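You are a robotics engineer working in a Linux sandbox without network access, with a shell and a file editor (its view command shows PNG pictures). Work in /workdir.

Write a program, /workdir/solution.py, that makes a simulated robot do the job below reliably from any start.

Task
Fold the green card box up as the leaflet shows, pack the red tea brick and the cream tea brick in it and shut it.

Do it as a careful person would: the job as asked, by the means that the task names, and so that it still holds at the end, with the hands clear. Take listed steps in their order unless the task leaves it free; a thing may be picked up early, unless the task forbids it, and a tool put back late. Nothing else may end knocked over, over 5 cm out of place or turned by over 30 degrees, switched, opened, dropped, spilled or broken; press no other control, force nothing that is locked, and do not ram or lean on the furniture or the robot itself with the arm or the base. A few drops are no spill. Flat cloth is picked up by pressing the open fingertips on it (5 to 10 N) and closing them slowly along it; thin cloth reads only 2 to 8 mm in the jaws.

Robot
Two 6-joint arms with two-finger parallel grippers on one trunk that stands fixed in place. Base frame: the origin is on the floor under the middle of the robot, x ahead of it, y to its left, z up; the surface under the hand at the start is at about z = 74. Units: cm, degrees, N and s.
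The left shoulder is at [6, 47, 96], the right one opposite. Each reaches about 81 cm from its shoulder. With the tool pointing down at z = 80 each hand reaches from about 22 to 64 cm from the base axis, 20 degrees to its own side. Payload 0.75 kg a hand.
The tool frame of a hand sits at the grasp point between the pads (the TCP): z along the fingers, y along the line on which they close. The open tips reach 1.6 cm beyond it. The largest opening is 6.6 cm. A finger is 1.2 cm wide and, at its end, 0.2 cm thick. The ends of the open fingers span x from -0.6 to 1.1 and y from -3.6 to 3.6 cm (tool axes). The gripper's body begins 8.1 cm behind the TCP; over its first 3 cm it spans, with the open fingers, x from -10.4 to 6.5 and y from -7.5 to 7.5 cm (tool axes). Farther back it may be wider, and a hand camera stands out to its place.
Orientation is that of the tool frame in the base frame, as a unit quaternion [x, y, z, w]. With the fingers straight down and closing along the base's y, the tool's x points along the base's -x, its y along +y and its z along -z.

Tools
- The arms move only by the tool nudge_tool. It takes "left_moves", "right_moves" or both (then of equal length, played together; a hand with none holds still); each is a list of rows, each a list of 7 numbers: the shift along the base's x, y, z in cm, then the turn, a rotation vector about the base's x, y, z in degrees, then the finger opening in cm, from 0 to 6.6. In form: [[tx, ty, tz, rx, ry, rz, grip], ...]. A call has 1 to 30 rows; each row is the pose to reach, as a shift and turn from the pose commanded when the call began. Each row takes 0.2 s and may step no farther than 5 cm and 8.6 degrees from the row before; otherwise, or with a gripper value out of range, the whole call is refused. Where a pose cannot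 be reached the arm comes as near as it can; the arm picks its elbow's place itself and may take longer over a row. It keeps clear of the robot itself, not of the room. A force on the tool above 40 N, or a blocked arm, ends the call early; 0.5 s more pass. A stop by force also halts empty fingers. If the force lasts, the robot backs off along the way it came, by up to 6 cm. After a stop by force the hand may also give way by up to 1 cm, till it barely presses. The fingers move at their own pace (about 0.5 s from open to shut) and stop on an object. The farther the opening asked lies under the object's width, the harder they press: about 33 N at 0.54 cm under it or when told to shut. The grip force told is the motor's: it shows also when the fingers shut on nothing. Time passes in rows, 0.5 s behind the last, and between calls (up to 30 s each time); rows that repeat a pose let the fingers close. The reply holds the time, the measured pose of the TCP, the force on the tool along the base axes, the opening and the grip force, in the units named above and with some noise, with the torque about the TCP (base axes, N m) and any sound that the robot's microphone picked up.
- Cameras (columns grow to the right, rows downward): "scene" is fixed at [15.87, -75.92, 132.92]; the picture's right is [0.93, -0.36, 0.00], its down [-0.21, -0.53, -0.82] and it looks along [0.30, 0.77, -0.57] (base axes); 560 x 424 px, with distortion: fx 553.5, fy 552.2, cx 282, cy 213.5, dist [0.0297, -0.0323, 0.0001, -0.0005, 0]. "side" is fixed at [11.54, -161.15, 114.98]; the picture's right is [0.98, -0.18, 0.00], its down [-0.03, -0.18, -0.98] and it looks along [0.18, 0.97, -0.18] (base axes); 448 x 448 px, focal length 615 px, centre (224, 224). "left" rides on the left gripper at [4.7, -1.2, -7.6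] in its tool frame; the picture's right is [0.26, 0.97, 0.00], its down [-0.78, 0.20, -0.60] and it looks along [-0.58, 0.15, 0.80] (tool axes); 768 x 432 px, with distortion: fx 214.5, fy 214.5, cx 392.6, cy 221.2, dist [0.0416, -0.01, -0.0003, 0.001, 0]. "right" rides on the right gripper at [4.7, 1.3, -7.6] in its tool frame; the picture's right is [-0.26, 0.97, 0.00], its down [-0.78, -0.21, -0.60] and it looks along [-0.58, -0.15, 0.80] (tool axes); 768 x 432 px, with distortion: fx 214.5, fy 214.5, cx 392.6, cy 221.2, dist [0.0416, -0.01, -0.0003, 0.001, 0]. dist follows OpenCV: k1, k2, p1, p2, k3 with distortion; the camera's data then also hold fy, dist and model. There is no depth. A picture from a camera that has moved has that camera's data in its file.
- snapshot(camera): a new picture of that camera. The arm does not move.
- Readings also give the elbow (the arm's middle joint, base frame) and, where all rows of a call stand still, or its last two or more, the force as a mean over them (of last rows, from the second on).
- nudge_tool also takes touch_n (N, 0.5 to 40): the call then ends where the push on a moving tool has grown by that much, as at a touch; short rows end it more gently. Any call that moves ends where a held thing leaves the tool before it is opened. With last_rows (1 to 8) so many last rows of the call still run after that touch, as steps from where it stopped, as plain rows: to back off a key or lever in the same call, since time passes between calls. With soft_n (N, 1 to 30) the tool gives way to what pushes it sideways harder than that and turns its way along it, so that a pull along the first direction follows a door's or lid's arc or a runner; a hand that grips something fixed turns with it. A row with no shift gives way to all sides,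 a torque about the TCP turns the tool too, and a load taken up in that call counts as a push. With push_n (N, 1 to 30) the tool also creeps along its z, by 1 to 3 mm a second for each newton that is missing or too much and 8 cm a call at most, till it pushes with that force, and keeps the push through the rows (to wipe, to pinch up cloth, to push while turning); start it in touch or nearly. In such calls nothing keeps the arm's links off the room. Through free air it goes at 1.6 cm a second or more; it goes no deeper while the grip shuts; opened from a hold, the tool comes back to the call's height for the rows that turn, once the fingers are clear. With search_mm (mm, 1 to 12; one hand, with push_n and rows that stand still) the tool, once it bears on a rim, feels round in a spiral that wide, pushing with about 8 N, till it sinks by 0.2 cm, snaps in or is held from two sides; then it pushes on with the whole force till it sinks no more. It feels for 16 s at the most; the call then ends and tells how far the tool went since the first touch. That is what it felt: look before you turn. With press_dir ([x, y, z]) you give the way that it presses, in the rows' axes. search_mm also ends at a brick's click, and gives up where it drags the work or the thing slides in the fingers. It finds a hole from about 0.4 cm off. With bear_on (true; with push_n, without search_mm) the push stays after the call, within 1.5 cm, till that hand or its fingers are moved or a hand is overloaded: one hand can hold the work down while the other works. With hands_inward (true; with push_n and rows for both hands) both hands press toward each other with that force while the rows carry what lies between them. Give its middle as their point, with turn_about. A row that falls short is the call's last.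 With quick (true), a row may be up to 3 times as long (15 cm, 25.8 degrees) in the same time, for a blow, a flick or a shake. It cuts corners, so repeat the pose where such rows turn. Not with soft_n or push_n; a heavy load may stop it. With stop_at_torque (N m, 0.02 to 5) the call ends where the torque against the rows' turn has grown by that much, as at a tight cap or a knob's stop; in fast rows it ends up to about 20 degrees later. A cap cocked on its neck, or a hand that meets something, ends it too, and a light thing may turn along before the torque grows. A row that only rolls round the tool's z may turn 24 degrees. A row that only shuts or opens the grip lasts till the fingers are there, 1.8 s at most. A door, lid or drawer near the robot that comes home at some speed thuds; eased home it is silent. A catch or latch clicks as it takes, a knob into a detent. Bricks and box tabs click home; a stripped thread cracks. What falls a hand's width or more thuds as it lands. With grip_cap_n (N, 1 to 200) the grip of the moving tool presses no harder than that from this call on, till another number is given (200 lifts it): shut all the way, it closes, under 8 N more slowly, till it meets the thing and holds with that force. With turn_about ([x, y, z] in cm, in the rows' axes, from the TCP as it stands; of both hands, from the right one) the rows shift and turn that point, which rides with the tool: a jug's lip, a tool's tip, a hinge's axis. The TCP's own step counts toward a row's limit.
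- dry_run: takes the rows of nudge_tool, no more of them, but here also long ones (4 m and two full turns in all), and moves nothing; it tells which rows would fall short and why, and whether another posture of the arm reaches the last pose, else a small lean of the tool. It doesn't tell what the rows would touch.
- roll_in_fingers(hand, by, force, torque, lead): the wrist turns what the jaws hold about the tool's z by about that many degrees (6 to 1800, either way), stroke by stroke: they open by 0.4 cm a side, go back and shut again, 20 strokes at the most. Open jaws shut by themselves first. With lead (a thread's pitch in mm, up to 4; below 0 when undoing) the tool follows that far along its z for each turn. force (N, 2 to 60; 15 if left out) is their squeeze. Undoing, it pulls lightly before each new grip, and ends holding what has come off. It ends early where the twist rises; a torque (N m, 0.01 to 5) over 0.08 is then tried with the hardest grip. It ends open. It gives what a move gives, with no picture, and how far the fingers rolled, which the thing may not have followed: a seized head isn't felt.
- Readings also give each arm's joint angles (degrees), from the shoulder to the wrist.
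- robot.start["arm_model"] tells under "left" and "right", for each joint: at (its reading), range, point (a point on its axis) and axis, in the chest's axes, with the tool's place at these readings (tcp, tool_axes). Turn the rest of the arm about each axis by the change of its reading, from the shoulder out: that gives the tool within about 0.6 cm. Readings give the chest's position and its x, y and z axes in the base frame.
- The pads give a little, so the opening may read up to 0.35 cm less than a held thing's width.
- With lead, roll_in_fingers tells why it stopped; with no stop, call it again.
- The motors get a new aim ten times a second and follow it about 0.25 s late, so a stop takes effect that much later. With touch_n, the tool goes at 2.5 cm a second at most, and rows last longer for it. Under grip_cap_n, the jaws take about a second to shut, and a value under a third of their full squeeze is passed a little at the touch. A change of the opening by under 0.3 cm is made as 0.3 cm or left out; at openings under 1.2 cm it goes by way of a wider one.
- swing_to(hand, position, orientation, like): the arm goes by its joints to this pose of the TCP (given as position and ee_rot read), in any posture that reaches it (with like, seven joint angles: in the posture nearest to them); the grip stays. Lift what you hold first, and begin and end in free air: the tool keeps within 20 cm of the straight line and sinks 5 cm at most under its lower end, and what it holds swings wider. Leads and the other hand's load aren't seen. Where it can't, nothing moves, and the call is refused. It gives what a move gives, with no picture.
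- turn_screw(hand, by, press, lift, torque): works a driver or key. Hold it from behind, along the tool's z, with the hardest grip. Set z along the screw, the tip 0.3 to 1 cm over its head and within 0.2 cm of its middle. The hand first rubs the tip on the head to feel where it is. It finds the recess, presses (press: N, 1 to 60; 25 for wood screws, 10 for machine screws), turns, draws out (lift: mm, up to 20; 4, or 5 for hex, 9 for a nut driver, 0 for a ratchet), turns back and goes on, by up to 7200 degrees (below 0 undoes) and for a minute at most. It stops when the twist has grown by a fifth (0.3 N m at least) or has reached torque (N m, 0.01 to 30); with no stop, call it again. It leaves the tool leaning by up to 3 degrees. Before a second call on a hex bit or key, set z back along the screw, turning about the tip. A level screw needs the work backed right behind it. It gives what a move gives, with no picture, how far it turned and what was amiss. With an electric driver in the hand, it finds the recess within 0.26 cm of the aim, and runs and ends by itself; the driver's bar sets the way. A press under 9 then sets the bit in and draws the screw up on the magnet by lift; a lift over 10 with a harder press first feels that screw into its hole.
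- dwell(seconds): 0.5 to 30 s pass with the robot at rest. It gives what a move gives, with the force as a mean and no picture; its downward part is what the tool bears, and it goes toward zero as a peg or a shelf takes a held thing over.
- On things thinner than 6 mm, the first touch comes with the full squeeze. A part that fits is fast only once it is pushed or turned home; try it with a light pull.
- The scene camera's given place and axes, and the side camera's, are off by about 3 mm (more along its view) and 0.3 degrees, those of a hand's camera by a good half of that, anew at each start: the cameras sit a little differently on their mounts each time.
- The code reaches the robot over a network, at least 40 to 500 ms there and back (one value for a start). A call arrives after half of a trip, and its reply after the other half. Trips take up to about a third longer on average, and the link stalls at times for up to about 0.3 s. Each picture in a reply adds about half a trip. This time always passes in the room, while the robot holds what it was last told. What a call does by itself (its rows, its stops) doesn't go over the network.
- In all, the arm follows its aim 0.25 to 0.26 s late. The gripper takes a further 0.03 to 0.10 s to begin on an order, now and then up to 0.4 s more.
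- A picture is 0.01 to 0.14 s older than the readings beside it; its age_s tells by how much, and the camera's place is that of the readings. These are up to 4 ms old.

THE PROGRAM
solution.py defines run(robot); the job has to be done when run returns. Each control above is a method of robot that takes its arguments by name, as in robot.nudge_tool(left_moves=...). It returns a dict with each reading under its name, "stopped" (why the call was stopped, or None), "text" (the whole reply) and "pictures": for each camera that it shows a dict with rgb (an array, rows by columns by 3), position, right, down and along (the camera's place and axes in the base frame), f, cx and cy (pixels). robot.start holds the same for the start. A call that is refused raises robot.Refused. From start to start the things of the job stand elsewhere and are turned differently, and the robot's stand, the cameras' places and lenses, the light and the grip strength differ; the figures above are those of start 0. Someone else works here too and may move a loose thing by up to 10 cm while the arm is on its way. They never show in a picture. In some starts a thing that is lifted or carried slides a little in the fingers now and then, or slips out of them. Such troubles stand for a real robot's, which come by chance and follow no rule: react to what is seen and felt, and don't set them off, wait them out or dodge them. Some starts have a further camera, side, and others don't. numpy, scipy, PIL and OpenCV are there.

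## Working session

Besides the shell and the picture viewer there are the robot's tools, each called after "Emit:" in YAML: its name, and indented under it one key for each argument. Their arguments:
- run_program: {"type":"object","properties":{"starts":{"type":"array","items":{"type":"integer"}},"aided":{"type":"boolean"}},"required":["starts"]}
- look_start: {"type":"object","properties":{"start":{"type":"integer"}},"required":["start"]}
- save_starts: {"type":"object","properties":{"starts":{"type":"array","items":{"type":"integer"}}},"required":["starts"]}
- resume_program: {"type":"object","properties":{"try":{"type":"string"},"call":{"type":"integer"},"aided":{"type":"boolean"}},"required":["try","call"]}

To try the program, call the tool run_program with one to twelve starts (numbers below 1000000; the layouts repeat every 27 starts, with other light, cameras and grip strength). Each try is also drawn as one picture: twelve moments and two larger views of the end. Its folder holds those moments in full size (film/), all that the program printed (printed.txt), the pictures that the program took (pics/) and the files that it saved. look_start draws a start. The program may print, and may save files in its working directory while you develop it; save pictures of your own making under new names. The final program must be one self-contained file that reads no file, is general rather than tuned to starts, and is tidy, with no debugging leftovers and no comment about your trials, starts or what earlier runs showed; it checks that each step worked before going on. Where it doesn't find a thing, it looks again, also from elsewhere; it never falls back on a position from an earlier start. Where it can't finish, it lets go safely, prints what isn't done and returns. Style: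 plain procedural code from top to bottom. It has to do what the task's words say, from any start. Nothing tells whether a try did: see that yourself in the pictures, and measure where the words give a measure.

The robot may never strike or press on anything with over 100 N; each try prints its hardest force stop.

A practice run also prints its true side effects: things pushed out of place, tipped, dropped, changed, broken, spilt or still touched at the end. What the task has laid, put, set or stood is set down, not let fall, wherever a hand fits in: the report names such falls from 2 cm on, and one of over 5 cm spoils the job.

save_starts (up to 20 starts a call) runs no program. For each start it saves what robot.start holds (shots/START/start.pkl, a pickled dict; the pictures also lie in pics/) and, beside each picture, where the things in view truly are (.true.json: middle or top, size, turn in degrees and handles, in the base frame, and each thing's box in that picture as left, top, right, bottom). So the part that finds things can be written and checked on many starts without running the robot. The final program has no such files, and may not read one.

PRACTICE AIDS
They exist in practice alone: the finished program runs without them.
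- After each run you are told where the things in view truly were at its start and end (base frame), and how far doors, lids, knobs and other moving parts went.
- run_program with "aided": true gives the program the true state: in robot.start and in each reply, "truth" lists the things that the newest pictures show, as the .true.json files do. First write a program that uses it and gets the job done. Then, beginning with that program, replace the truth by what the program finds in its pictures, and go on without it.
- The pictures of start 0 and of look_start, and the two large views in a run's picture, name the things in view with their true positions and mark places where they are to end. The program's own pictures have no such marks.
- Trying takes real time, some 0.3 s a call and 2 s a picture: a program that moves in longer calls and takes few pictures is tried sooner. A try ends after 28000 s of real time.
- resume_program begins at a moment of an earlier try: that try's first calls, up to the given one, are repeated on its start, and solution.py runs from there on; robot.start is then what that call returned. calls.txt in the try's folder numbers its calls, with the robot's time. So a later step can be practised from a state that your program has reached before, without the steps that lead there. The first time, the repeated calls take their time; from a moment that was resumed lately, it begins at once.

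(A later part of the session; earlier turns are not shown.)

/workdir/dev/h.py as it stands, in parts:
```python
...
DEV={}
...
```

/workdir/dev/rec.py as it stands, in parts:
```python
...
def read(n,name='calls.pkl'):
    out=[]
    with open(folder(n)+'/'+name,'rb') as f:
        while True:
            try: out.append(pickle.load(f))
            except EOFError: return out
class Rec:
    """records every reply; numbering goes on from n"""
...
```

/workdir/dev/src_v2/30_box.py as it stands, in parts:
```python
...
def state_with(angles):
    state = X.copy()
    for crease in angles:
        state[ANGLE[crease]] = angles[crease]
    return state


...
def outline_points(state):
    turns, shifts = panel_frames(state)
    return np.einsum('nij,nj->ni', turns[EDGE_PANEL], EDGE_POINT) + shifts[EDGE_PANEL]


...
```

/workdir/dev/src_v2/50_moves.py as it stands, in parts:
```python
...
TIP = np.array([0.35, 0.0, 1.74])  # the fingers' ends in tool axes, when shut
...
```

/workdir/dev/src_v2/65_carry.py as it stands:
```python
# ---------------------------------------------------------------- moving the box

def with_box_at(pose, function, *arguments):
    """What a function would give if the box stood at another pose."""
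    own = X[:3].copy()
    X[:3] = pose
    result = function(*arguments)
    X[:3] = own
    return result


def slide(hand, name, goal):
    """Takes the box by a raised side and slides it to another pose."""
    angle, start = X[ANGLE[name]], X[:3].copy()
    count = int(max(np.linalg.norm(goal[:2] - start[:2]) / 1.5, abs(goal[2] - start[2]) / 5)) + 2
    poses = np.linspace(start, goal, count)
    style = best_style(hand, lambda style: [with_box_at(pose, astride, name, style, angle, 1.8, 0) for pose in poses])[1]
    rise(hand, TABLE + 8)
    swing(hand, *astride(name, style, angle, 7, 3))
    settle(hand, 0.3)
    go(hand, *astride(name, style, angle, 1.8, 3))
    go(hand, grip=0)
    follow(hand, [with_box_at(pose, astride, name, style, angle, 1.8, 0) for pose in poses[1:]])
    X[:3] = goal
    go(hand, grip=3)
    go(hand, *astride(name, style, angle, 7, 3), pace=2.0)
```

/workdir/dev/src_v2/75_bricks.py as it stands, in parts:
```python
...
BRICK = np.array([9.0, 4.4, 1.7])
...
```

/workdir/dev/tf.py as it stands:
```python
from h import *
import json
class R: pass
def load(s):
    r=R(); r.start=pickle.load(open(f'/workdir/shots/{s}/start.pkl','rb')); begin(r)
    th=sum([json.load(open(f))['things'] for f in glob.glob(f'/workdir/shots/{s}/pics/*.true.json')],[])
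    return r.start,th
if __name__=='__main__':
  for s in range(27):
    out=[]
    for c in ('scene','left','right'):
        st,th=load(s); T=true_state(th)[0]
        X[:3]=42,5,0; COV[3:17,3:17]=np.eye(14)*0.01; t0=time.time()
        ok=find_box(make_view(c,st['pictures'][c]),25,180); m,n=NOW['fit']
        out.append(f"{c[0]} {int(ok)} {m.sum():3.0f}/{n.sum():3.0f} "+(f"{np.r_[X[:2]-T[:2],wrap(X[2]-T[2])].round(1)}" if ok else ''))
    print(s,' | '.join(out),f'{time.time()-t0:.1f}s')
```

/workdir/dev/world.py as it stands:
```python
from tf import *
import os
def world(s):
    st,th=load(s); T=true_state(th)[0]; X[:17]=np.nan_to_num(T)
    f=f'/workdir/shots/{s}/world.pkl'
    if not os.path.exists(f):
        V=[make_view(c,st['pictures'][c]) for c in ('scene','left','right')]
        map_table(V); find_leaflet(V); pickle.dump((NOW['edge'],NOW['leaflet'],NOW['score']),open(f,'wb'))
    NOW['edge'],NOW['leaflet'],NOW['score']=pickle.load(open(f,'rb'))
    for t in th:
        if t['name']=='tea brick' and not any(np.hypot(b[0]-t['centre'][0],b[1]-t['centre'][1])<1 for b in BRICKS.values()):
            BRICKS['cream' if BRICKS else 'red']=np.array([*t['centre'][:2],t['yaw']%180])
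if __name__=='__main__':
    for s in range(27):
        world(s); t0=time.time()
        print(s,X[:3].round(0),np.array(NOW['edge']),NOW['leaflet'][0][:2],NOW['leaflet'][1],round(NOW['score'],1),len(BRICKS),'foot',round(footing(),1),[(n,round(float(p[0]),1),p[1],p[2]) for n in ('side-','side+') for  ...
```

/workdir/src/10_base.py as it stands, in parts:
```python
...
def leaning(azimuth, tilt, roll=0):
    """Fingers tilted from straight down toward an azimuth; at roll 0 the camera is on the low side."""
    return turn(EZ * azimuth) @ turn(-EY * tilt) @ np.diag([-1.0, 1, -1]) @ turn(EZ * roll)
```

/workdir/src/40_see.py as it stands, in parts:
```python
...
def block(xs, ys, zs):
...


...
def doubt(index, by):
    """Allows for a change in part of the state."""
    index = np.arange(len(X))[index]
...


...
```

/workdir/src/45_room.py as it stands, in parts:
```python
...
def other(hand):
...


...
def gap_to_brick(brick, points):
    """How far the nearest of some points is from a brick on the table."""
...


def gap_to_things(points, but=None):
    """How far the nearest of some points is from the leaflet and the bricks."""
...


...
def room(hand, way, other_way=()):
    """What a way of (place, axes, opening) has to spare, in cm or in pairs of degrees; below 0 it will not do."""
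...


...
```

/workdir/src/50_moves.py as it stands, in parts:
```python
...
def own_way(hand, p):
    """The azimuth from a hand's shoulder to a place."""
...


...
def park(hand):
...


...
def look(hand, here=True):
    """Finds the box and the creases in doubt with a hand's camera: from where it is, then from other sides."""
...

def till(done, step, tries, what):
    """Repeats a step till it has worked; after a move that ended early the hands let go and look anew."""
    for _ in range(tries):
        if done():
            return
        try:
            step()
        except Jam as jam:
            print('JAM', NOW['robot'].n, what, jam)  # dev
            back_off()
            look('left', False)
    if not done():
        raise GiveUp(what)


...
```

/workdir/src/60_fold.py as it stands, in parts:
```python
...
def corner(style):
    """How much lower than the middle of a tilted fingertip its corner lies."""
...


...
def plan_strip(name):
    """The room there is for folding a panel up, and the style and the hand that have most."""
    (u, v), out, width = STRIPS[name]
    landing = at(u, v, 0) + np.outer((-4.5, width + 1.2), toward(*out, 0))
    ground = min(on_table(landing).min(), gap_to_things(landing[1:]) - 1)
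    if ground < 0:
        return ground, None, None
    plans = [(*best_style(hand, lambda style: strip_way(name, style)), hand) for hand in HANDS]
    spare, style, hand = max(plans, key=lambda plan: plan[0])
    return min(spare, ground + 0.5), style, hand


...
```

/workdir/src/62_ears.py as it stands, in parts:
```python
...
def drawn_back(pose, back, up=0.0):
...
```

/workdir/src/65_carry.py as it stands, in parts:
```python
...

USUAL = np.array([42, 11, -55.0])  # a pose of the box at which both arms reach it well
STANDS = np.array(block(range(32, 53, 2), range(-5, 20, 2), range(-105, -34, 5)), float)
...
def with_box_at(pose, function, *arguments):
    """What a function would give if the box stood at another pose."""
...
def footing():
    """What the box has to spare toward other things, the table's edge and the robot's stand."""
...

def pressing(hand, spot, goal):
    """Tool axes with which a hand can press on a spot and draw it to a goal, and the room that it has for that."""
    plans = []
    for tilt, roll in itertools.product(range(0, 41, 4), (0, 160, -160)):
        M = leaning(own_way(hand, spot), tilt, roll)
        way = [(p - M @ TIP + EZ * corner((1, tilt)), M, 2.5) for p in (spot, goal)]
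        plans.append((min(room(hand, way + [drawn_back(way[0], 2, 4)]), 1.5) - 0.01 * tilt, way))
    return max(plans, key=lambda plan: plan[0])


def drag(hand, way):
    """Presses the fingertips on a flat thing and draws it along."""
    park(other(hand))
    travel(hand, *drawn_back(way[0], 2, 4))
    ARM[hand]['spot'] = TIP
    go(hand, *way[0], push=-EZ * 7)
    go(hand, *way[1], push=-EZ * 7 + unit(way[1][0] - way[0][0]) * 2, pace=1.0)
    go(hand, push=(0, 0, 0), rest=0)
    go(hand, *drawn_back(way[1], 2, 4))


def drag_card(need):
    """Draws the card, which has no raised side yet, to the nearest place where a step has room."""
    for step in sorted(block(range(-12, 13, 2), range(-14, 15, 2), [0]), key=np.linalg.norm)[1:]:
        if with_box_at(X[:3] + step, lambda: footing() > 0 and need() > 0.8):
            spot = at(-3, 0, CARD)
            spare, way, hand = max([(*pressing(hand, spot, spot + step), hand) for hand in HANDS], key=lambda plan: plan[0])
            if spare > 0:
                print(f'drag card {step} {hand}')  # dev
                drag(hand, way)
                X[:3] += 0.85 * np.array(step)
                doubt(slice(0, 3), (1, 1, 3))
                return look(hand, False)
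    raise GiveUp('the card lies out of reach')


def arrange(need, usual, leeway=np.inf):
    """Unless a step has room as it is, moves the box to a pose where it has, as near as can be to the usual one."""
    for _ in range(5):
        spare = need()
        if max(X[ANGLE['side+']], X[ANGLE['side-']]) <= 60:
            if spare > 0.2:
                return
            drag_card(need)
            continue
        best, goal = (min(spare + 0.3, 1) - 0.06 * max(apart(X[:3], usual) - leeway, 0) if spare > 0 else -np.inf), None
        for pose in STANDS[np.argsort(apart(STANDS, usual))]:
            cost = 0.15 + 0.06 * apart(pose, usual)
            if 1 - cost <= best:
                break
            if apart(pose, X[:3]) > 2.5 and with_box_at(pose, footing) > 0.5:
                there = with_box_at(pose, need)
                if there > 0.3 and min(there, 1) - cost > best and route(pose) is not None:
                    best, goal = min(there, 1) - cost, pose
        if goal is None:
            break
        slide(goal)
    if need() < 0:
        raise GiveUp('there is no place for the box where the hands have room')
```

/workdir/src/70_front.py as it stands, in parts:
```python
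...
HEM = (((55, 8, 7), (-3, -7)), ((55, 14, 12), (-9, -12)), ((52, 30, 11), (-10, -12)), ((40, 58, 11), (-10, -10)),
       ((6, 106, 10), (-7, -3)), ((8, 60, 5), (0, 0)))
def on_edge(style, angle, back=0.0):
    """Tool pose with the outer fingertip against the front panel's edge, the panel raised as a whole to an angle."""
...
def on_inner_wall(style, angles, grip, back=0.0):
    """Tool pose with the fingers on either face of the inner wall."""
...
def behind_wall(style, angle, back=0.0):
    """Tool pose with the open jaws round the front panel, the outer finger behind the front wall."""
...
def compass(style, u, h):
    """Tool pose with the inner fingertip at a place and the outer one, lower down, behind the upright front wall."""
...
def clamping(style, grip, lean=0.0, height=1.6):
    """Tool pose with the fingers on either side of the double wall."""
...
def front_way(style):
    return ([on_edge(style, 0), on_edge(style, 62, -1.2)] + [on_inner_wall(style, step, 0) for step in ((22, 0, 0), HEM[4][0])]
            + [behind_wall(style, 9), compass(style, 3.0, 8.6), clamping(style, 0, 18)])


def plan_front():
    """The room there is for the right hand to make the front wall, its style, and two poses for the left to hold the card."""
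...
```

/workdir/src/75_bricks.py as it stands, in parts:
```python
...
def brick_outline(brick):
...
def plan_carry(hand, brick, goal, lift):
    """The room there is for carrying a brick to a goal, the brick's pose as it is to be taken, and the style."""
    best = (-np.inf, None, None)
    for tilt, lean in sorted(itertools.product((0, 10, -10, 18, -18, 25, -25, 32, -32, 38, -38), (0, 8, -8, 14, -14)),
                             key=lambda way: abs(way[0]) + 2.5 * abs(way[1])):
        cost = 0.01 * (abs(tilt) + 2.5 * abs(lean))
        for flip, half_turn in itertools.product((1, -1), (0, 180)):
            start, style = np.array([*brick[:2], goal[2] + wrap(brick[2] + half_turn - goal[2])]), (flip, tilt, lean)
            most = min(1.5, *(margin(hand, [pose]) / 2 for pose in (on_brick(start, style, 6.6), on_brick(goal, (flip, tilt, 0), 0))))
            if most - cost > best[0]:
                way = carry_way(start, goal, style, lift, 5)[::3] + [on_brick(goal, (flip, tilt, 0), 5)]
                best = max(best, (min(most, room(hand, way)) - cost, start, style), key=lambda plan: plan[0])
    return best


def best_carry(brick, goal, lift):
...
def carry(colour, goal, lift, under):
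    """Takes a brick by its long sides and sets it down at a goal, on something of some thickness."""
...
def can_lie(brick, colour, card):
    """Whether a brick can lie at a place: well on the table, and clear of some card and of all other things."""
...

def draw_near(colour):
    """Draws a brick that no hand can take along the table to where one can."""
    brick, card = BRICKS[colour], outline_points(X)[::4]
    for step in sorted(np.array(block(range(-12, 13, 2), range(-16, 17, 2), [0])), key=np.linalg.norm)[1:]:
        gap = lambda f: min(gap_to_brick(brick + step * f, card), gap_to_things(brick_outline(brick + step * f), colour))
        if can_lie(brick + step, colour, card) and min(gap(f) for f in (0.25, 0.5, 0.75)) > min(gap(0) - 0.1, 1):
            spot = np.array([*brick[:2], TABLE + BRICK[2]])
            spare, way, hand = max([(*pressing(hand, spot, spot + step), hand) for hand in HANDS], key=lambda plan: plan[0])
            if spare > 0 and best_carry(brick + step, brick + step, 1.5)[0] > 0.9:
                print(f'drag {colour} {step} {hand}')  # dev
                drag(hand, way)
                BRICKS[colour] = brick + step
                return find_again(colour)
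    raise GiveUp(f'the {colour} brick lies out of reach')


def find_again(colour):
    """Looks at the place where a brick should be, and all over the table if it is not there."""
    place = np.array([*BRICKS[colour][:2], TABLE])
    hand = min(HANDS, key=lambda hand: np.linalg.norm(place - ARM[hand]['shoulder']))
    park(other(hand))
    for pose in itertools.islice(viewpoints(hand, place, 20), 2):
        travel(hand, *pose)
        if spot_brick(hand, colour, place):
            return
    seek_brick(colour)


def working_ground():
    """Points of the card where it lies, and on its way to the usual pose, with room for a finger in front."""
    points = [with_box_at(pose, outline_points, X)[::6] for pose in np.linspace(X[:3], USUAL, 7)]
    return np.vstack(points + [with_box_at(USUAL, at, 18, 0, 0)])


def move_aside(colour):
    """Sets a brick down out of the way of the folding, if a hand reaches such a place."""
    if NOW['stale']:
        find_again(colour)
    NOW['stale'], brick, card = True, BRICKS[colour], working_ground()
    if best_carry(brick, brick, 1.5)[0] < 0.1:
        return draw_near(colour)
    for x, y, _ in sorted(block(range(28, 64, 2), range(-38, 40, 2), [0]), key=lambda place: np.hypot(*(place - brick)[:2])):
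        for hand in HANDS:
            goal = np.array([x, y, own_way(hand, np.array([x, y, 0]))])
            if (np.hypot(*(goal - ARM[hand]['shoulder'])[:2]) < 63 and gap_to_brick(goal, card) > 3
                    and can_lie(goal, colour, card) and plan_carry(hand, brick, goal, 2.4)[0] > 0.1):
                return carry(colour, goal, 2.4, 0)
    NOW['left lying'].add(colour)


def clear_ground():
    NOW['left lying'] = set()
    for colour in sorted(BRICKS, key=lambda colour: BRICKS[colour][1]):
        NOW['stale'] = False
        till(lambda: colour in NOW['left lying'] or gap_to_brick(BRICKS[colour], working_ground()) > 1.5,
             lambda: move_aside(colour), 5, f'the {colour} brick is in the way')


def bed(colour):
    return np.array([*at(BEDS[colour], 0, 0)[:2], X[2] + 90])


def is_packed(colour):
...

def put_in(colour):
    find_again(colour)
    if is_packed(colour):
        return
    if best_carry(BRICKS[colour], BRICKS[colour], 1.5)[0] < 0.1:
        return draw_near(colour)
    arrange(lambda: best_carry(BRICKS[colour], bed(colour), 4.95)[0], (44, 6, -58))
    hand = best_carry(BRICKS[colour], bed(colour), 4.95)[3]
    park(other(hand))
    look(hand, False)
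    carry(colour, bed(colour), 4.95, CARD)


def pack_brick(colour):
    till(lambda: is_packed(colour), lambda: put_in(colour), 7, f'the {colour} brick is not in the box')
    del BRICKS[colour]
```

```bash
cd /workdir/dev && cat > t.py <<'E'
from world import *
world(20)
for n in ('side+','side-'): X[ANGLE[n]]=82
for n in NAMES:
    if 'ear' in n: X[ANGLE[n]]=86
for pose in ((42,11,-55),(42,9,-55),(40,9,-55),(40,9,-50),(38,7,-50),(40,7,-55),(42,5,-55),(40,5,-60)):
    X[:3]=pose; print(pose,plan_front()[:2])
    for st in ((-1,32),(-1,25),(-1,18),(1,25),(1,18)):
        print('   ',st,np.array([room('right',[p]) for p in front_way(st)]).round(1))
E
python t.py
```

```text
(42, 11, -55) (np.float64(-1.309323391908627), None)
    (-1, 32) [ 2.8  8.4 -0.  -1.2  2.7  4.1  0.1]
    (-1, 25) [ 3.4  6.4  0.5 -8.2  3.2  3.9 -4.2]
    (-1, 18) [ 1.9  3.3 -1.  -7.8  1.4  1.5 -7.4]
    (1, 25) [-5.8 -0.1  0.3 -4.8  0.5  4.4 -2.6]
    (1, 18) [-4.9 -0.3 -0.2 -7.9 -2.7  2.2 -7.5]
(42, 9, -55) (np.float64(-0.15401134430077212), None)
    (-1, 32) [ 2.8  8.3 -0.   1.4  2.7  4.1  2.4]
    (-1, 25) [ 3.4  8.2  0.5 -1.7  3.2  4.6 -0.2]
    (-1, 18) [ 3.6  5.6  0.2 -7.8  3.1  3.  -7.4]
    (1, 25) [-4.2 -1.5  0.3 -0.7  3.1  4.4  0.7]
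    (1, 18) [-5.5 -1.6  0.8 -7.9 -0.6  3.7 -3.9]
(40, 9, -55) (np.float64(-0.0739231661794264), None)
    (-1, 32) [ 2.8  7.  -0.   2.5  2.7  4.1  3.5]
    (-1, 25) [ 3.4  9.6  0.5 -0.1  3.2  4.6  1.3]
    (-1, 18) [ 3.9  7.3  0.9 -5.8  3.7  4.6 -2.7]
    (1, 25) [-4.4 -0.8  0.3  0.7  3.5  4.4  2. ]
    (1, 18) [-5.7 -1.2  0.8 -3.4  0.2  4.8 -1.3]
(40, 9, -50) (np.float64(0.46998898435746805), (-1, 25))
    (-1, 32) [ 2.8  8.4 -0.   3.1  2.7  4.1  3.5]
    (-1, 25) [3.4 8.6 0.5 0.6 3.2 4.6 1.7]
    (-1, 18) [ 3.5  6.  -0.9 -4.2  3.   2.7 -2.1]
    (1, 25) [-0.9 -4.8  0.3  1.3  3.5  4.4  2.4]
    (1, 18) [-2.9 -4.3 -0.2 -2.5  1.5  3.4 -0.8]
(38, 7, -50) (np.float64(1.0244779471789336), (-1, 18))
    (-1, 32) [ 2.8  6.2 -0.   3.5  2.7  4.1  3.5]
    (-1, 25) [ 3.4 10.1  0.5  3.9  3.2  4.6  4.1]
    (-1, 18) [3.9 9.3 0.9 1.3 3.7 5.  2.6]
    (1, 25) [ 1.3 -5.8  0.3  4.3  3.5  4.4  4.4]
    (1, 18) [-1.4 -5.2  0.8  2.1  3.9  4.8  3.3]
(40, 7, -55) (np.float64(0.46998898435746805), (-1, 25))
    (-1, 32) [ 2.3  6.  -0.   3.5  2.7  4.1  3.5]
    (-1, 25) [ 3.4 10.1  0.5  2.4  3.2  4.6  3.6]
    (-1, 18) [ 3.9  9.   0.9 -0.8  3.7  5.   0.8]
    (1, 25) [-2.2 -2.3  0.3  3.   3.5  4.4  4.1]
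    (1, 18) [-4.  -2.5  0.8  0.2  2.3  4.8  1.7]
(42, 5, -55) (np.float64(0.6097454413953182), (-1, 18))
    (-1, 32) [ 2.8  6.2 -0.   3.5  2.7  4.1  3.5]
    (-1, 25) [ 3.4 10.1  0.5  3.3  3.2  4.6  4.1]
    (-1, 18) [3.9 9.1 0.9 0.5 3.7 5.  1.8]
    (1, 25) [ 0.2 -4.7  0.3  3.9  3.5  4.4  4.4]
    (1, 18) [-2.2 -4.3  0.8  1.3  3.5  4.8  2.6]
(40, 5, -60) (np.float64(1.0244779471789336), (-1, 18))
    (-1, 32) [-0.4  3.9 -0.   3.5  2.6  4.1  3.5]
    (-1, 25) [3.4 9.7 0.5 3.9 3.2 4.6 4.1]
    (-1, 18) [ 3.9 10.6  0.9  1.4  3.7  5.   2.9]
    (1, 25) [-3.8  0.7  0.3  4.3  3.5  4.4  4.4]
    (1, 18) [-5.4 -0.4  0.8  2.2  3.1  4.8  3.6]
```

```bash
cd /workdir && cat > dev/ed.py <<'E'
def sub(f,a,b,n=1):
    f='/workdir/src/'+f; s=open(f).read(); assert a in s,(f,a); open(f,'w').write(s.replace(a,b) if n==0 else s.replace(a,b,n))
def cut(f,a,b,new):
    f='/workdir/src/'+f; s=open(f).read(); i=s.index(a); j=s.index(b,i+1) if b else len(s); open(f,'w').write(s[:i]+new+s[j:])
E
cd dev && python - <<'E'
from ed import *
sub('65_carry.py','[42, 11, -55.0]','[40, 7, -55.0]')
sub('60_fold.py','    return min(spare, ground + 0.5), style, hand','    return min(spare - 0.015 * abs(style[1]), ground + 0.5), style, hand')
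cut('65_carry.py','def drag_card','def arrange','''def drag_card(need):
    """Draws the card, which has no raised side yet, to a place near by where a step has more room, if there is one."""
    best, way, spot = min(need() + 0.2, 1) if need() > 0 else -np.inf, None, at(-3, 0, CARD)
    least = min(footing(), 0.5) - 0.1
    for step in sorted(np.array(block(range(-14, 15, 2), range(-14, 15, 2), [0])), key=np.linalg.norm)[1:]:
        cost = 0.03 * np.linalg.norm(step)
        if 1.1 - cost > best and all(with_box_at(X[:3] + step * f, footing) > least for f in (0.5, 1)):
            there = min(with_box_at(X[:3] + step, need), 1.1)
            spare, pressed, hand = best_pressing(spot, spot + step * 1.1) if there - cost > max(best, -0.3) else (0, None, None)
            if spare > 0:
                best, way = there - cost, (hand, pressed, step)
    if way:
        print(f'drag card {way[2]} {way[0]}')  # dev
        drag(*way[:2])
        X[:3] += way[2]
        doubt(slice(0, 3), (1, 1, 3))
        look(way[0], False)
    return bool(way)


''')
cut('65_carry.py','def pressing','def drag(','''def best_pressing(spot, goal):
    """The room there is for pressing on a spot and drawing it to a goal, the two tool poses, and the hand."""
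    plans = []
    for hand, tilt, roll in itertools.product(HANDS, range(0, 41, 4), (0, 160, -160)):
        M = leaning(own_way(hand, spot), tilt, roll)
        way = [(p - M @ TIP + EZ * corner((1, tilt)), M, 2.5) for p in (spot, goal)]
        plans.append((min(room(hand, way + [drawn_back(way[0], 2, 4)]), 1.5) - 0.01 * tilt, way, hand))
    return max(plans, key=lambda plan: plan[0])


''')
sub('65_carry.py','''        spare = need()
        if max(X[ANGLE['side+']], X[ANGLE['side-']]) <= 60:
            if spare > 0.2:
                return
            drag_card(need)
            continue
''','''        if max(X[ANGLE['side+']], X[ANGLE['side-']]) <= 60:
            if drag_card(need):
                continue
            break
        spare = need()
''')
sub('75_bricks.py',"cost = 0.01 * (abs(tilt) + 2.5 * abs(lean))","cost = 0.0007 * tilt ** 2 + 0.03 * abs(lean)")
cut('75_bricks.py','def draw_near','def find_again','''def draw_near(colour, takers):
    """Draws a brick along the table to where one of some hands can take it, if there is such a place."""
    brick, card = BRICKS[colour], outline_points(X)[::4]
    spot = np.array([*brick[:2], TABLE + BRICK[2]])

    def gap(step):
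        return min(gap_to_brick(brick + step, card), gap_to_things(brick_outline(brick + step), colour))

    for step in sorted(np.array(block(range(-12, 13, 2), range(-20, 21, 2), [0])), key=np.linalg.norm)[2:]:
        if (can_lie(brick + step, colour, card) and min(gap(step * f) for f in (0.25, 0.5, 0.75)) > min(gap(0) - 0.1, 1)
                and any(plan_carry(hand, brick + step, brick + step, 1.5)[0] > 0.8 for hand in takers)):
            spare, way, hand = best_pressing(spot, spot + step * 1.1)
            if spare > 0:
                print(f'drag {colour} {step} {hand}')  # dev
                drag(hand, way)
                BRICKS[colour] = brick + step
                return True
    return False


''')
cut('75_bricks.py','def working_ground','def bed(','''def working_ground():
    """Points of the card, with its sides up, on its way to the usual pose, and of a finger in front of it there."""
    states = [np.r_[pose, state_with({'side+': 85, 'side-': 85})[3:]] for pose in np.linspace(X[:3], USUAL, 7)[1:]]
    return np.vstack([outline_points(state)[::6] for state in states] + [with_box_at(USUAL, at, 18, 0, 0)])


def move_aside(colour):
    """Sets a brick down out of the way of the folding, or draws it to where the right hand can do that."""
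    brick, card = BRICKS[colour], np.vstack([working_ground(), outline_points(X)[::6]])
    takers = [hand for hand in HANDS if plan_carry(hand, brick, brick, 1.5)[0] > 0.1]
    for x, y, _ in sorted(block(range(28, 64, 2), range(-38, 40, 2), [0]), key=lambda place: np.hypot(*(place - brick)[:2])):
        for hand in takers:
            goal = np.array([x, y, own_way(hand, np.array([x, y, 0]))])
            if (np.hypot(*(goal - ARM[hand]['shoulder'])[:2]) < 63 and gap_to_brick(goal, card) > 3
                    and can_lie(goal, colour, card) and plan_carry(hand, brick, goal, 2.4)[0] > 0.1):
                return carry(colour, goal, 2.4, 0)
    if 'right' in takers or not draw_near(colour, ['right']):
        NOW['left lying'].add(colour)


def clear_ground():
    NOW['left lying'] = set()
    for colour in sorted(BRICKS, key=lambda colour: BRICKS[colour][1]):
        till(lambda: colour in NOW['left lying'] or gap_to_brick(BRICKS[colour], working_ground()) > 1.5,
             lambda: move_aside(colour), 5, f'the {colour} brick is in the way', lambda: find_again(colour))


''')
sub('75_bricks.py','''                BRICKS[colour] = brick + step
                return True''','''                BRICKS[colour] = brick + step
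                find_again(colour)
                return True''')
cut('75_bricks.py','def put_in',None,'''def put_in(colour):
    if best_carry(BRICKS[colour], BRICKS[colour], 1.5)[0] < 0.3 and draw_near(colour, HANDS):
        return
    arrange(lambda: best_carry(BRICKS[colour], bed(colour), 4.95)[0], (44, 5, -58))
    hand = best_carry(BRICKS[colour], bed(colour), 4.95)[3]
    park(other(hand))
    look(hand, False)
    carry(colour, bed(colour), 4.95, CARD)


def pack_brick(colour):
    find_again(colour)
    till(lambda: is_packed(colour), lambda: put_in(colour), 7, f'the {colour} brick is not in the box',
         lambda: find_again(colour))
    del BRICKS[colour]
''')
sub('50_moves.py','def till(done, step, tries, what):','def till(done, step, tries, what, find=None):')
sub('50_moves.py',"""            look('left', False)
""","""            look('left', False)
            if find:
                find()
""")
E
(timeout 570 python dry.py 6 7 8 12 19 21 1 4 5 9 10 11 13 > o1.txt 2>&1 & timeout 570 python dry.py 14 15 16 17 18 22 23 24 25 26 0 2 3 > o2.txt 2>&1; wait; cat o1.txt o2.txt | sed -E 's/slide \[[^]]*\] -> /S/g; s/ side/ /g; s/left/L/g; s/right/R/g; s/carry //g; s/, /,/g; s/\[ /[/g')
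```

```text
6 23s |room |up drag card [-2 0 0] L drag card [0 -2 0] L drag card [0 2 0] L S[38 15 -50] L + (1,0) |in S[40 11 -60] L - (-1,0) |wall S[40 5 -55] L - (-1,0) |flap S[44 11 -65] L - (-1,0) |brick tight travel R -0.0 drag red [-6 -8 0] L S[42 7 -50] L - (-1,0) red [53 -0 58] -> [40 9 40] R (-1,32,0) 0.8 cream [58 -12 39] -> [43 5 40] R (-1,25,0) 1.1 |lid S[44 7 -65] L - (-1,0)
7 10s |room cream [56 -1 22] -> [60 -20 27] R (-1,32,-8) 0.5 |up drag card [0 -2 0] L drag card [0 2 0] L S[40 13 -50] L + (1,0) |in |wall S[40 5 -55] L - (-1,0) |flap S[44 9 -65] L - (-1,0) |brick S[44 5 -55] L - (-1,0) red [58 -12 8] -> [42 7 35] R (1,25,0) 1.1 cream [60 -20 27] -> [45 3 35] R (-1,25,0) 1.1 |lid S[44 7 -65] L - (-1,0)
8 12s |room drag cream [0 -6 0] L cream [52 0 70] -> [48 -16 36] R (-1,25,8) 0.8 |up drag card [0 -2 0] L drag card [0 2 0] L S[40 13 -50] L + (1,0) |in |wall S[40 5 -55] L - (-1,0) |flap S[44 9 -65] L - (-1,0) |brick drag red [0 -6 0] R S[44 5 -55] L - (-1,0) red [59 -18 -24] -> [42 7 35] R (1,25,0) 1.1 cream [48 -16 36] -> [45 3 35] R (-1,25,0) 1.1 |lid S[44 7 -65] L - (-1,0)
12 12s |room red [52 -4 111] -> [34 38 -18] L (-1,-32,8) 0.5 drag cream [-6 -8 0] L cream [49 3 51] -> [54 -12 36] R (-1,25,0) 1.1 |up drag card [0 -2 0] L drag card [0 2 0] L S[40 11 -45] L + (1,0) |in |wall S[40 5 -55] L - (-1,0) |flap S[46 7 -55] L - (-1,0) S[44 7 -65] L - (-1,0) |brick red [34 38 162] -> [43 10 25] L (1,0,0) 1.5 cream [54 -12 36] -> [45 5 25] R (-1,25,0) 0.8 |lid
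19 11s |room red [53 -1 31] -> [54 -12 36] R (-1,25,-8) 0.8 |up drag card [0 -2 0] L drag card [0 2 0] L S[40 13 -50] L + (1,0) |in |wall S[40 5 -55] L - (-1,0) |flap S[44 9 -65] L - (-1,0) |brick S[44 5 -50] L - (-1,0) red [54 -12 36] -> [42 7 40] R (-1,25,0) 1.1 cream [60 -18 40] -> [45 3 40] R (-1,25,0) 1.1 |lid S[44 7 -65] L - (-1,0)
21 10s |room cream [42 -5 135] -> [52 -14 36] R (-1,0,0) 1.5 red [51 2 63] -> [60 -18 28] R (-1,25,8) 0.8 |up drag card [-2 0 0] L drag card [0 -2 0] L S[40 13 -50] L + (1,0) |in |wall S[40 5 -55] L - (-1,0) |flap S[44 9 -65] L - (-1,0) |brick S[44 5 -50] L - (-1,0) red [60 -18 28] -> [42 7 40] R (-1,25,0) 1.1 cream [52 -14 36] -> [45 3 40] R (-1,25,0) 1.1 |lid S[44 7 -65] L - (-1,0)
1 11s |room |up drag card [-4 2 0] L drag card [-2 0 0] L drag card [0 -2 0] L drag card [0 2 0] L |in S[40 13 -50] L + (1,0) |wall S[40 5 -55] L - (-1,0) BAD R [10 26 2 -1 21] ['till','crease_front','approach'] BAD R [10 26 2 -1 21] ['crease_front','hem','go'] |flap S[44 9 -65] L - (-1,0) |brick S[44 5 -55] L - (-1,0) red [37 -29 -101] -> [42 7 35] R (1,25,0) 1.1 cream [59 -33 60] -> [45 3 35] R (-1,25,0) 1.1 |lid S[44 7 -65] L - (-1,0)
4 11s |room |up drag card [-8 8 0] L drag card [0 2 0] L drag card [0 -2 0] L |in S[40 13 -50] L - (-1,0) |wall S[40 5 -55] L - (-1,0) |flap S[46 9 -70] L - (-1,0) |brick S[44 5 -55] L - (-1,0) red [44 -23 -76] -> [42 7 35] R (1,25,0) 1.1 cream [56 -31 -5] -> [45 3 35] R (1,18,0) 1.3 |lid S[44 7 -65] L - (-1,0)
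5 10s |room |up drag card [-4 8 0] L drag card [0 2 0] L drag card [0 -2 0] L S[40 13 -50] L + (1,0) |in |wall S[40 5 -55] L - (-1,0) |flap S[46 9 -75] L - (-1,0) |brick S[44 5 -55] L - (-1,0) red [40 -23 -140] -> [42 7 35] R (1,25,0) 1.1 cream [64 -21 -9] -> [45 3 35] R (1,25,0) 1.1 |lid S[44 7 -65] L - (-1,0)
9 11s |room |up drag card [-8 6 0] L drag card [-2 0 0] L drag card [0 -2 0] L drag card [0 2 0] L |in S[40 13 -50] L - (-1,0) |wall S[40 5 -55] L - (-1,0) |flap S[44 9 -65] L - (-1,0) |brick S[44 5 -55] L - (-1,0) red [34 -27 -141] -> [42 7 35] R (1,25,0) 1.1 cream [56 -23 -65] -> [45 3 35] R (1,18,0) 1.3 |lid S[44 7 -65] L - (-1,0)
10 9s |room |up drag card [-2 0 0] L drag card [0 -2 0] L drag card [0 2 0] L S[40 13 -50] L + (1,-10) |in |wall S[40 5 -55] L - (-1,0) |flap S[44 9 -70] L - (-1,0) |brick S[44 5 -55] L - (-1,0) red [59 -22 13] -> [42 7 35] R (1,25,0) 1.1 cream [37 -27 -87] -> [45 3 35] R (1,18,0) 1.3 |lid S[44 7 -65] L - (-1,0)
11 12s |room |up drag card [-6 -6 0] L drag card [-2 0 0] R drag card [0 -2 0] R drag card [0 2 0] R |in S[40 13 -50] L - (-1,0) |wall S[40 5 -55] L - (-1,0) |flap S[44 9 -65] L - (-1,0) |brick S[44 5 -55] L - (-1,0) red [38 -35 -87] -> [42 7 35] R (1,25,0) 1.1 cream [49 -32 -127] -> [45 3 35] R (1,18,0) 1.3 |lid S[44 7 -65] L - (-1,0)
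13 10s |room |up drag card [-2 0 0] L drag card [0 -2 0] L drag card [0 2 0] L S[40 13 -50] L + (1,0) |in |wall S[40 5 -55] L - (-1,0) |flap S[44 9 -65] L - (-1,0) |brick S[44 3 -65] L - (-1,0) red [28 -24 -153] -> [43 6 25] R (1,25,0) 1.1 cream [41 -29 -122] -> [45 1 25] R (1,18,0) 1.3 |lid
14 12s |room |up drag card [-2 0 0] L drag card [0 -2 0] L drag card [0 2 0] L S[40 13 -50] L + (1,-10) |in |wall S[40 5 -55] L - (-1,0) |flap S[44 9 -65] L - (-1,0) |brick S[44 3 -65] L - (-1,0) red [31 -26 -155] -> [43 6 25] R (1,25,0) 1.1 cream [48 -27 7] -> [45 1 25] R (1,18,0) 1.3 |lid
15 11s |room |up drag card [-4 6 0] L drag card [0 2 0] L drag card [0 -2 0] L |in S[40 13 -50] L - (-1,0) |wall S[40 5 -55] L - (-1,0) |flap S[44 9 -65] L - (-1,0) |brick S[44 5 -55] L - (-1,0) red [42 -27 -71] -> [42 7 35] R (1,25,0) 1.1 cream [58 -27 87] -> [45 3 35] R (-1,25,0) 1.1 |lid S[44 7 -65] L - (-1,0)
16 12s |room red [34 -23 92] -> [34 -26 37] R (-1,0,0) 1.5 |up drag card [-2 0 0] L drag card [0 -2 0] L drag card [0 2 0] L |in S[40 12 -15] L + (-1,-10) S[40 13 -50] L - (-1,0) |wall S[40 5 -55] L - (-1,0) |flap S[44 9 -65] L - (-1,0) |brick S[44 5 -55] L - (-1,0) red [34 -26 -143] -> [42 7 35] R (1,25,0) 1.1 cream [60 -27 -47] -> [45 3 35] R (1,18,0) 1.3 |lid S[44 7 -65] L - (-1,0)
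17 11s |room cream [53 -0 59] -> [46 -16 38] R (-1,25,8) 0.8 |up drag card [-2 0 0] L drag card [0 -2 0] L S[42 12 -21] R - (-1,25) |in S[40 13 -50] L - (-1,0) |wall S[40 5 -55] L - (-1,0) |flap S[44 9 -65] L - (-1,0) |brick S[44 5 -50] L - (-1,0) red [56 -13 75] -> [42 7 40] R (-1,25,0) 1.1 cream [46 -16 38] -> [45 3 40] R (-1,25,0) 1.1 |lid S[44 7 -65] L - (-1,0)
18 9s |room |up drag card [0 2 0] L drag card [0 -2 0] L S[40 13 -50] L + (1,0) |in |wall S[40 5 -55] L - (-1,0) |flap S[44 9 -65] L - (-1,0) |brick S[44 5 -55] L - (-1,0) red [56 -35 -24] -> [42 7 35] R (1,25,0) 1.1 cream [35 -23 -101] -> [45 3 35] R (1,18,0) 1.3 |lid S[44 7 -65] L - (-1,0)
22 12s |room |up drag card [-4 4 0] L drag card [-2 0 0] L drag card [0 -2 0] L drag card [0 2 0] L |in S[40 13 -50] L - (-1,0) |wall S[40 5 -55] L - (-1,0) |flap S[44 9 -65] L - (-1,0) |brick S[44 5 -55] L - (-1,0) red [37 -24 -60] -> [42 7 35] R (1,25,0) 1.1 drag cream [-4 -2 0] R cream [61 -21 86] -> [45 3 35] R (-1,25,0) 1.1 |lid S[44 7 -65] L - (-1,0)
23 11s |room |up drag card [-2 2 0] L drag card [-2 0 0] L drag card [0 -2 0] L drag card [0 2 0] L |in S[40 13 -50] L - (-1,0) |wall S[40 5 -55] L - (-1,0) |flap S[46 9 -75] L - (-1,0) |brick S[44 3 -55] L - (-1,0) red [47 -35 3] -> [42 5 35] R (1,18,0) 1.3 cream [45 -24 -30] -> [45 1 35] R (1,18,0) 1.3 |lid S[44 7 -65] L - (-1,0)
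24 11s |room |up drag card [-8 6 0] L drag card [-2 0 0] L drag card [0 -2 0] L drag card [0 2 0] L |in S[40 13 -50] L - (-1,0) |wall S[40 5 -55] L - (-1,0) |flap S[44 9 -70] L - (-1,0) |brick S[44 5 -50] L - (-1,0) red [36 -26 158] -> [42 7 40] R (-1,25,0) 1.1 cream [54 -30 -35] -> [45 3 40] R (1,18,0) 1.3 |lid S[44 7 -65] L - (-1,0)
25 10s |room |up drag card [0 2 0] L drag card [-2 0 0] L drag card [0 -2 0] L S[40 13 -50] L + (-1,-25) |in |wall S[40 5 -55] L - (-1,0) |flap S[44 9 -65] L - (-1,0) |brick S[44 5 -50] L - (-1,0) red [32 -23 158] -> [42 7 40] R (-1,25,0) 1.1 cream [55 -33 -127] -> [45 3 40] R (1,18,0) 1.3 |lid S[44 7 -65] L - (-1,0)
26 13s |room |up drag card [0 -2 0] L drag card [0 2 0] L S[40 13 -50] L + (1,0) |in |wall S[40 5 -55] L - (-1,0) |flap S[44 9 -65] L - (-1,0) |brick S[44 5 -50] L - (-1,0) red [54 -15 51] -> [42 7 40] R (-1,25,0) 1.1 S[44 5 -65] L - (-1,0) cream [62 17 -37] -> [45 3 25] L (-1,18,-14) 0.9 |lid
0 11s |room |up drag card [-2 4 0] L drag card [0 2 0] L drag card [0 -2 0] L |in S[40 13 -50] L + (1,0) |wall S[40 5 -55] L - (-1,0) |flap S[46 9 -75] L - (-1,0) |brick S[44 5 -55] L - (-1,0) red [38 -31 -2] -> [42 7 35] R (1,25,0) 1.1 cream [57 -31 46] -> [45 3 35] R (-1,25,0) 1.1 |lid S[44 7 -65] L - (-1,0)
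2 11s |room |up drag card [-8 6 0] L drag card [-2 0 0] L drag card [0 -2 0] L drag card [0 2 0] L |in S[40 13 -50] L + (1,0) |wall S[40 5 -55] L - (-1,0) |flap S[44 9 -65] L - (-1,0) |brick S[44 5 -55] L - (-1,0) red [40 -33 -10] -> [42 7 35] R (1,25,0) 1.1 cream [61 -27 -7] -> [45 3 35] R (1,18,0) 1.3 |lid S[44 7 -65] L - (-1,0)
3 10s |room |up drag card [-2 -6 0] L |in S[40 13 -50] L - (-1,0) |wall S[40 5 -55] L - (-1,0) |flap S[46 9 -80] L - (-1,0) |brick S[44 5 -55] L - (-1,0) red [48 -25 -31] -> [42 7 35] R (1,25,0) 1.1 cream [64 -20 5] -> [45 3 35] R (1,18,0) 1.3 |lid S[44 7 -65] L - (-1,0)
```

```bash
cd /workdir/dev && python - <<'E'
from ed import *
sub('65_carry.py',"best, way, spot = min(need() + 0.2, 1) if","best, way, spot = min(need() + 0.4, 1.1) if")
sub('70_front.py',"""    return ([on_edge(style, 0), on_edge(style, 62, -1.2)] + [on_inner_wall(style, step, 0) for step in ((22, 0, 0), HEM[4][0])]
            + [behind_wall(style, 9), compass(style, 3.0, 8.6), clamping(style, 0, 18)])""","""    return [on_edge(style, 0), on_edge(style, 62, -1.2), on_inner_wall(style, (22, 0, 0), 0, 3.5), on_inner_wall(style, (22, 0, 0), 0),
            on_inner_wall(style, HEM[4][0], 0), behind_wall(style, 9), compass(style, 3.0, 8.6), clamping(style, 0, 18)]""")
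E
cat > ../solution.py <<'E'
import sys; sys.path.insert(0,'/workdir/dev')
import h
def run(robot):
    h.run(h.Rec(robot))
E
timeout 200 python dry.py 16 | cut -c1-400
```

```text
16 10s |room carry red [ 34 -23 92] -> [ 34 -26 37] right (-1, 0, 0) 1.5 |up |in slide [ 40 9 113] -> [ 40 12 -12] left side+ (-1, 0) slide [ 40 12 -12] -> [ 40 13 -50] left side- (-1, 0) |wall slide [ 40 13 -50] -> [ 40 5 -55] left side- (-1, 0) |flap slide [ 40 5 -55] -> [ 44 9 -65] left side- (-1, 0) |brick slide [ 44 9 -65] -> [ 44 5 -55] left side- (-1, 0) carry red [ 34 -26 -143] -> [42 7 35
```

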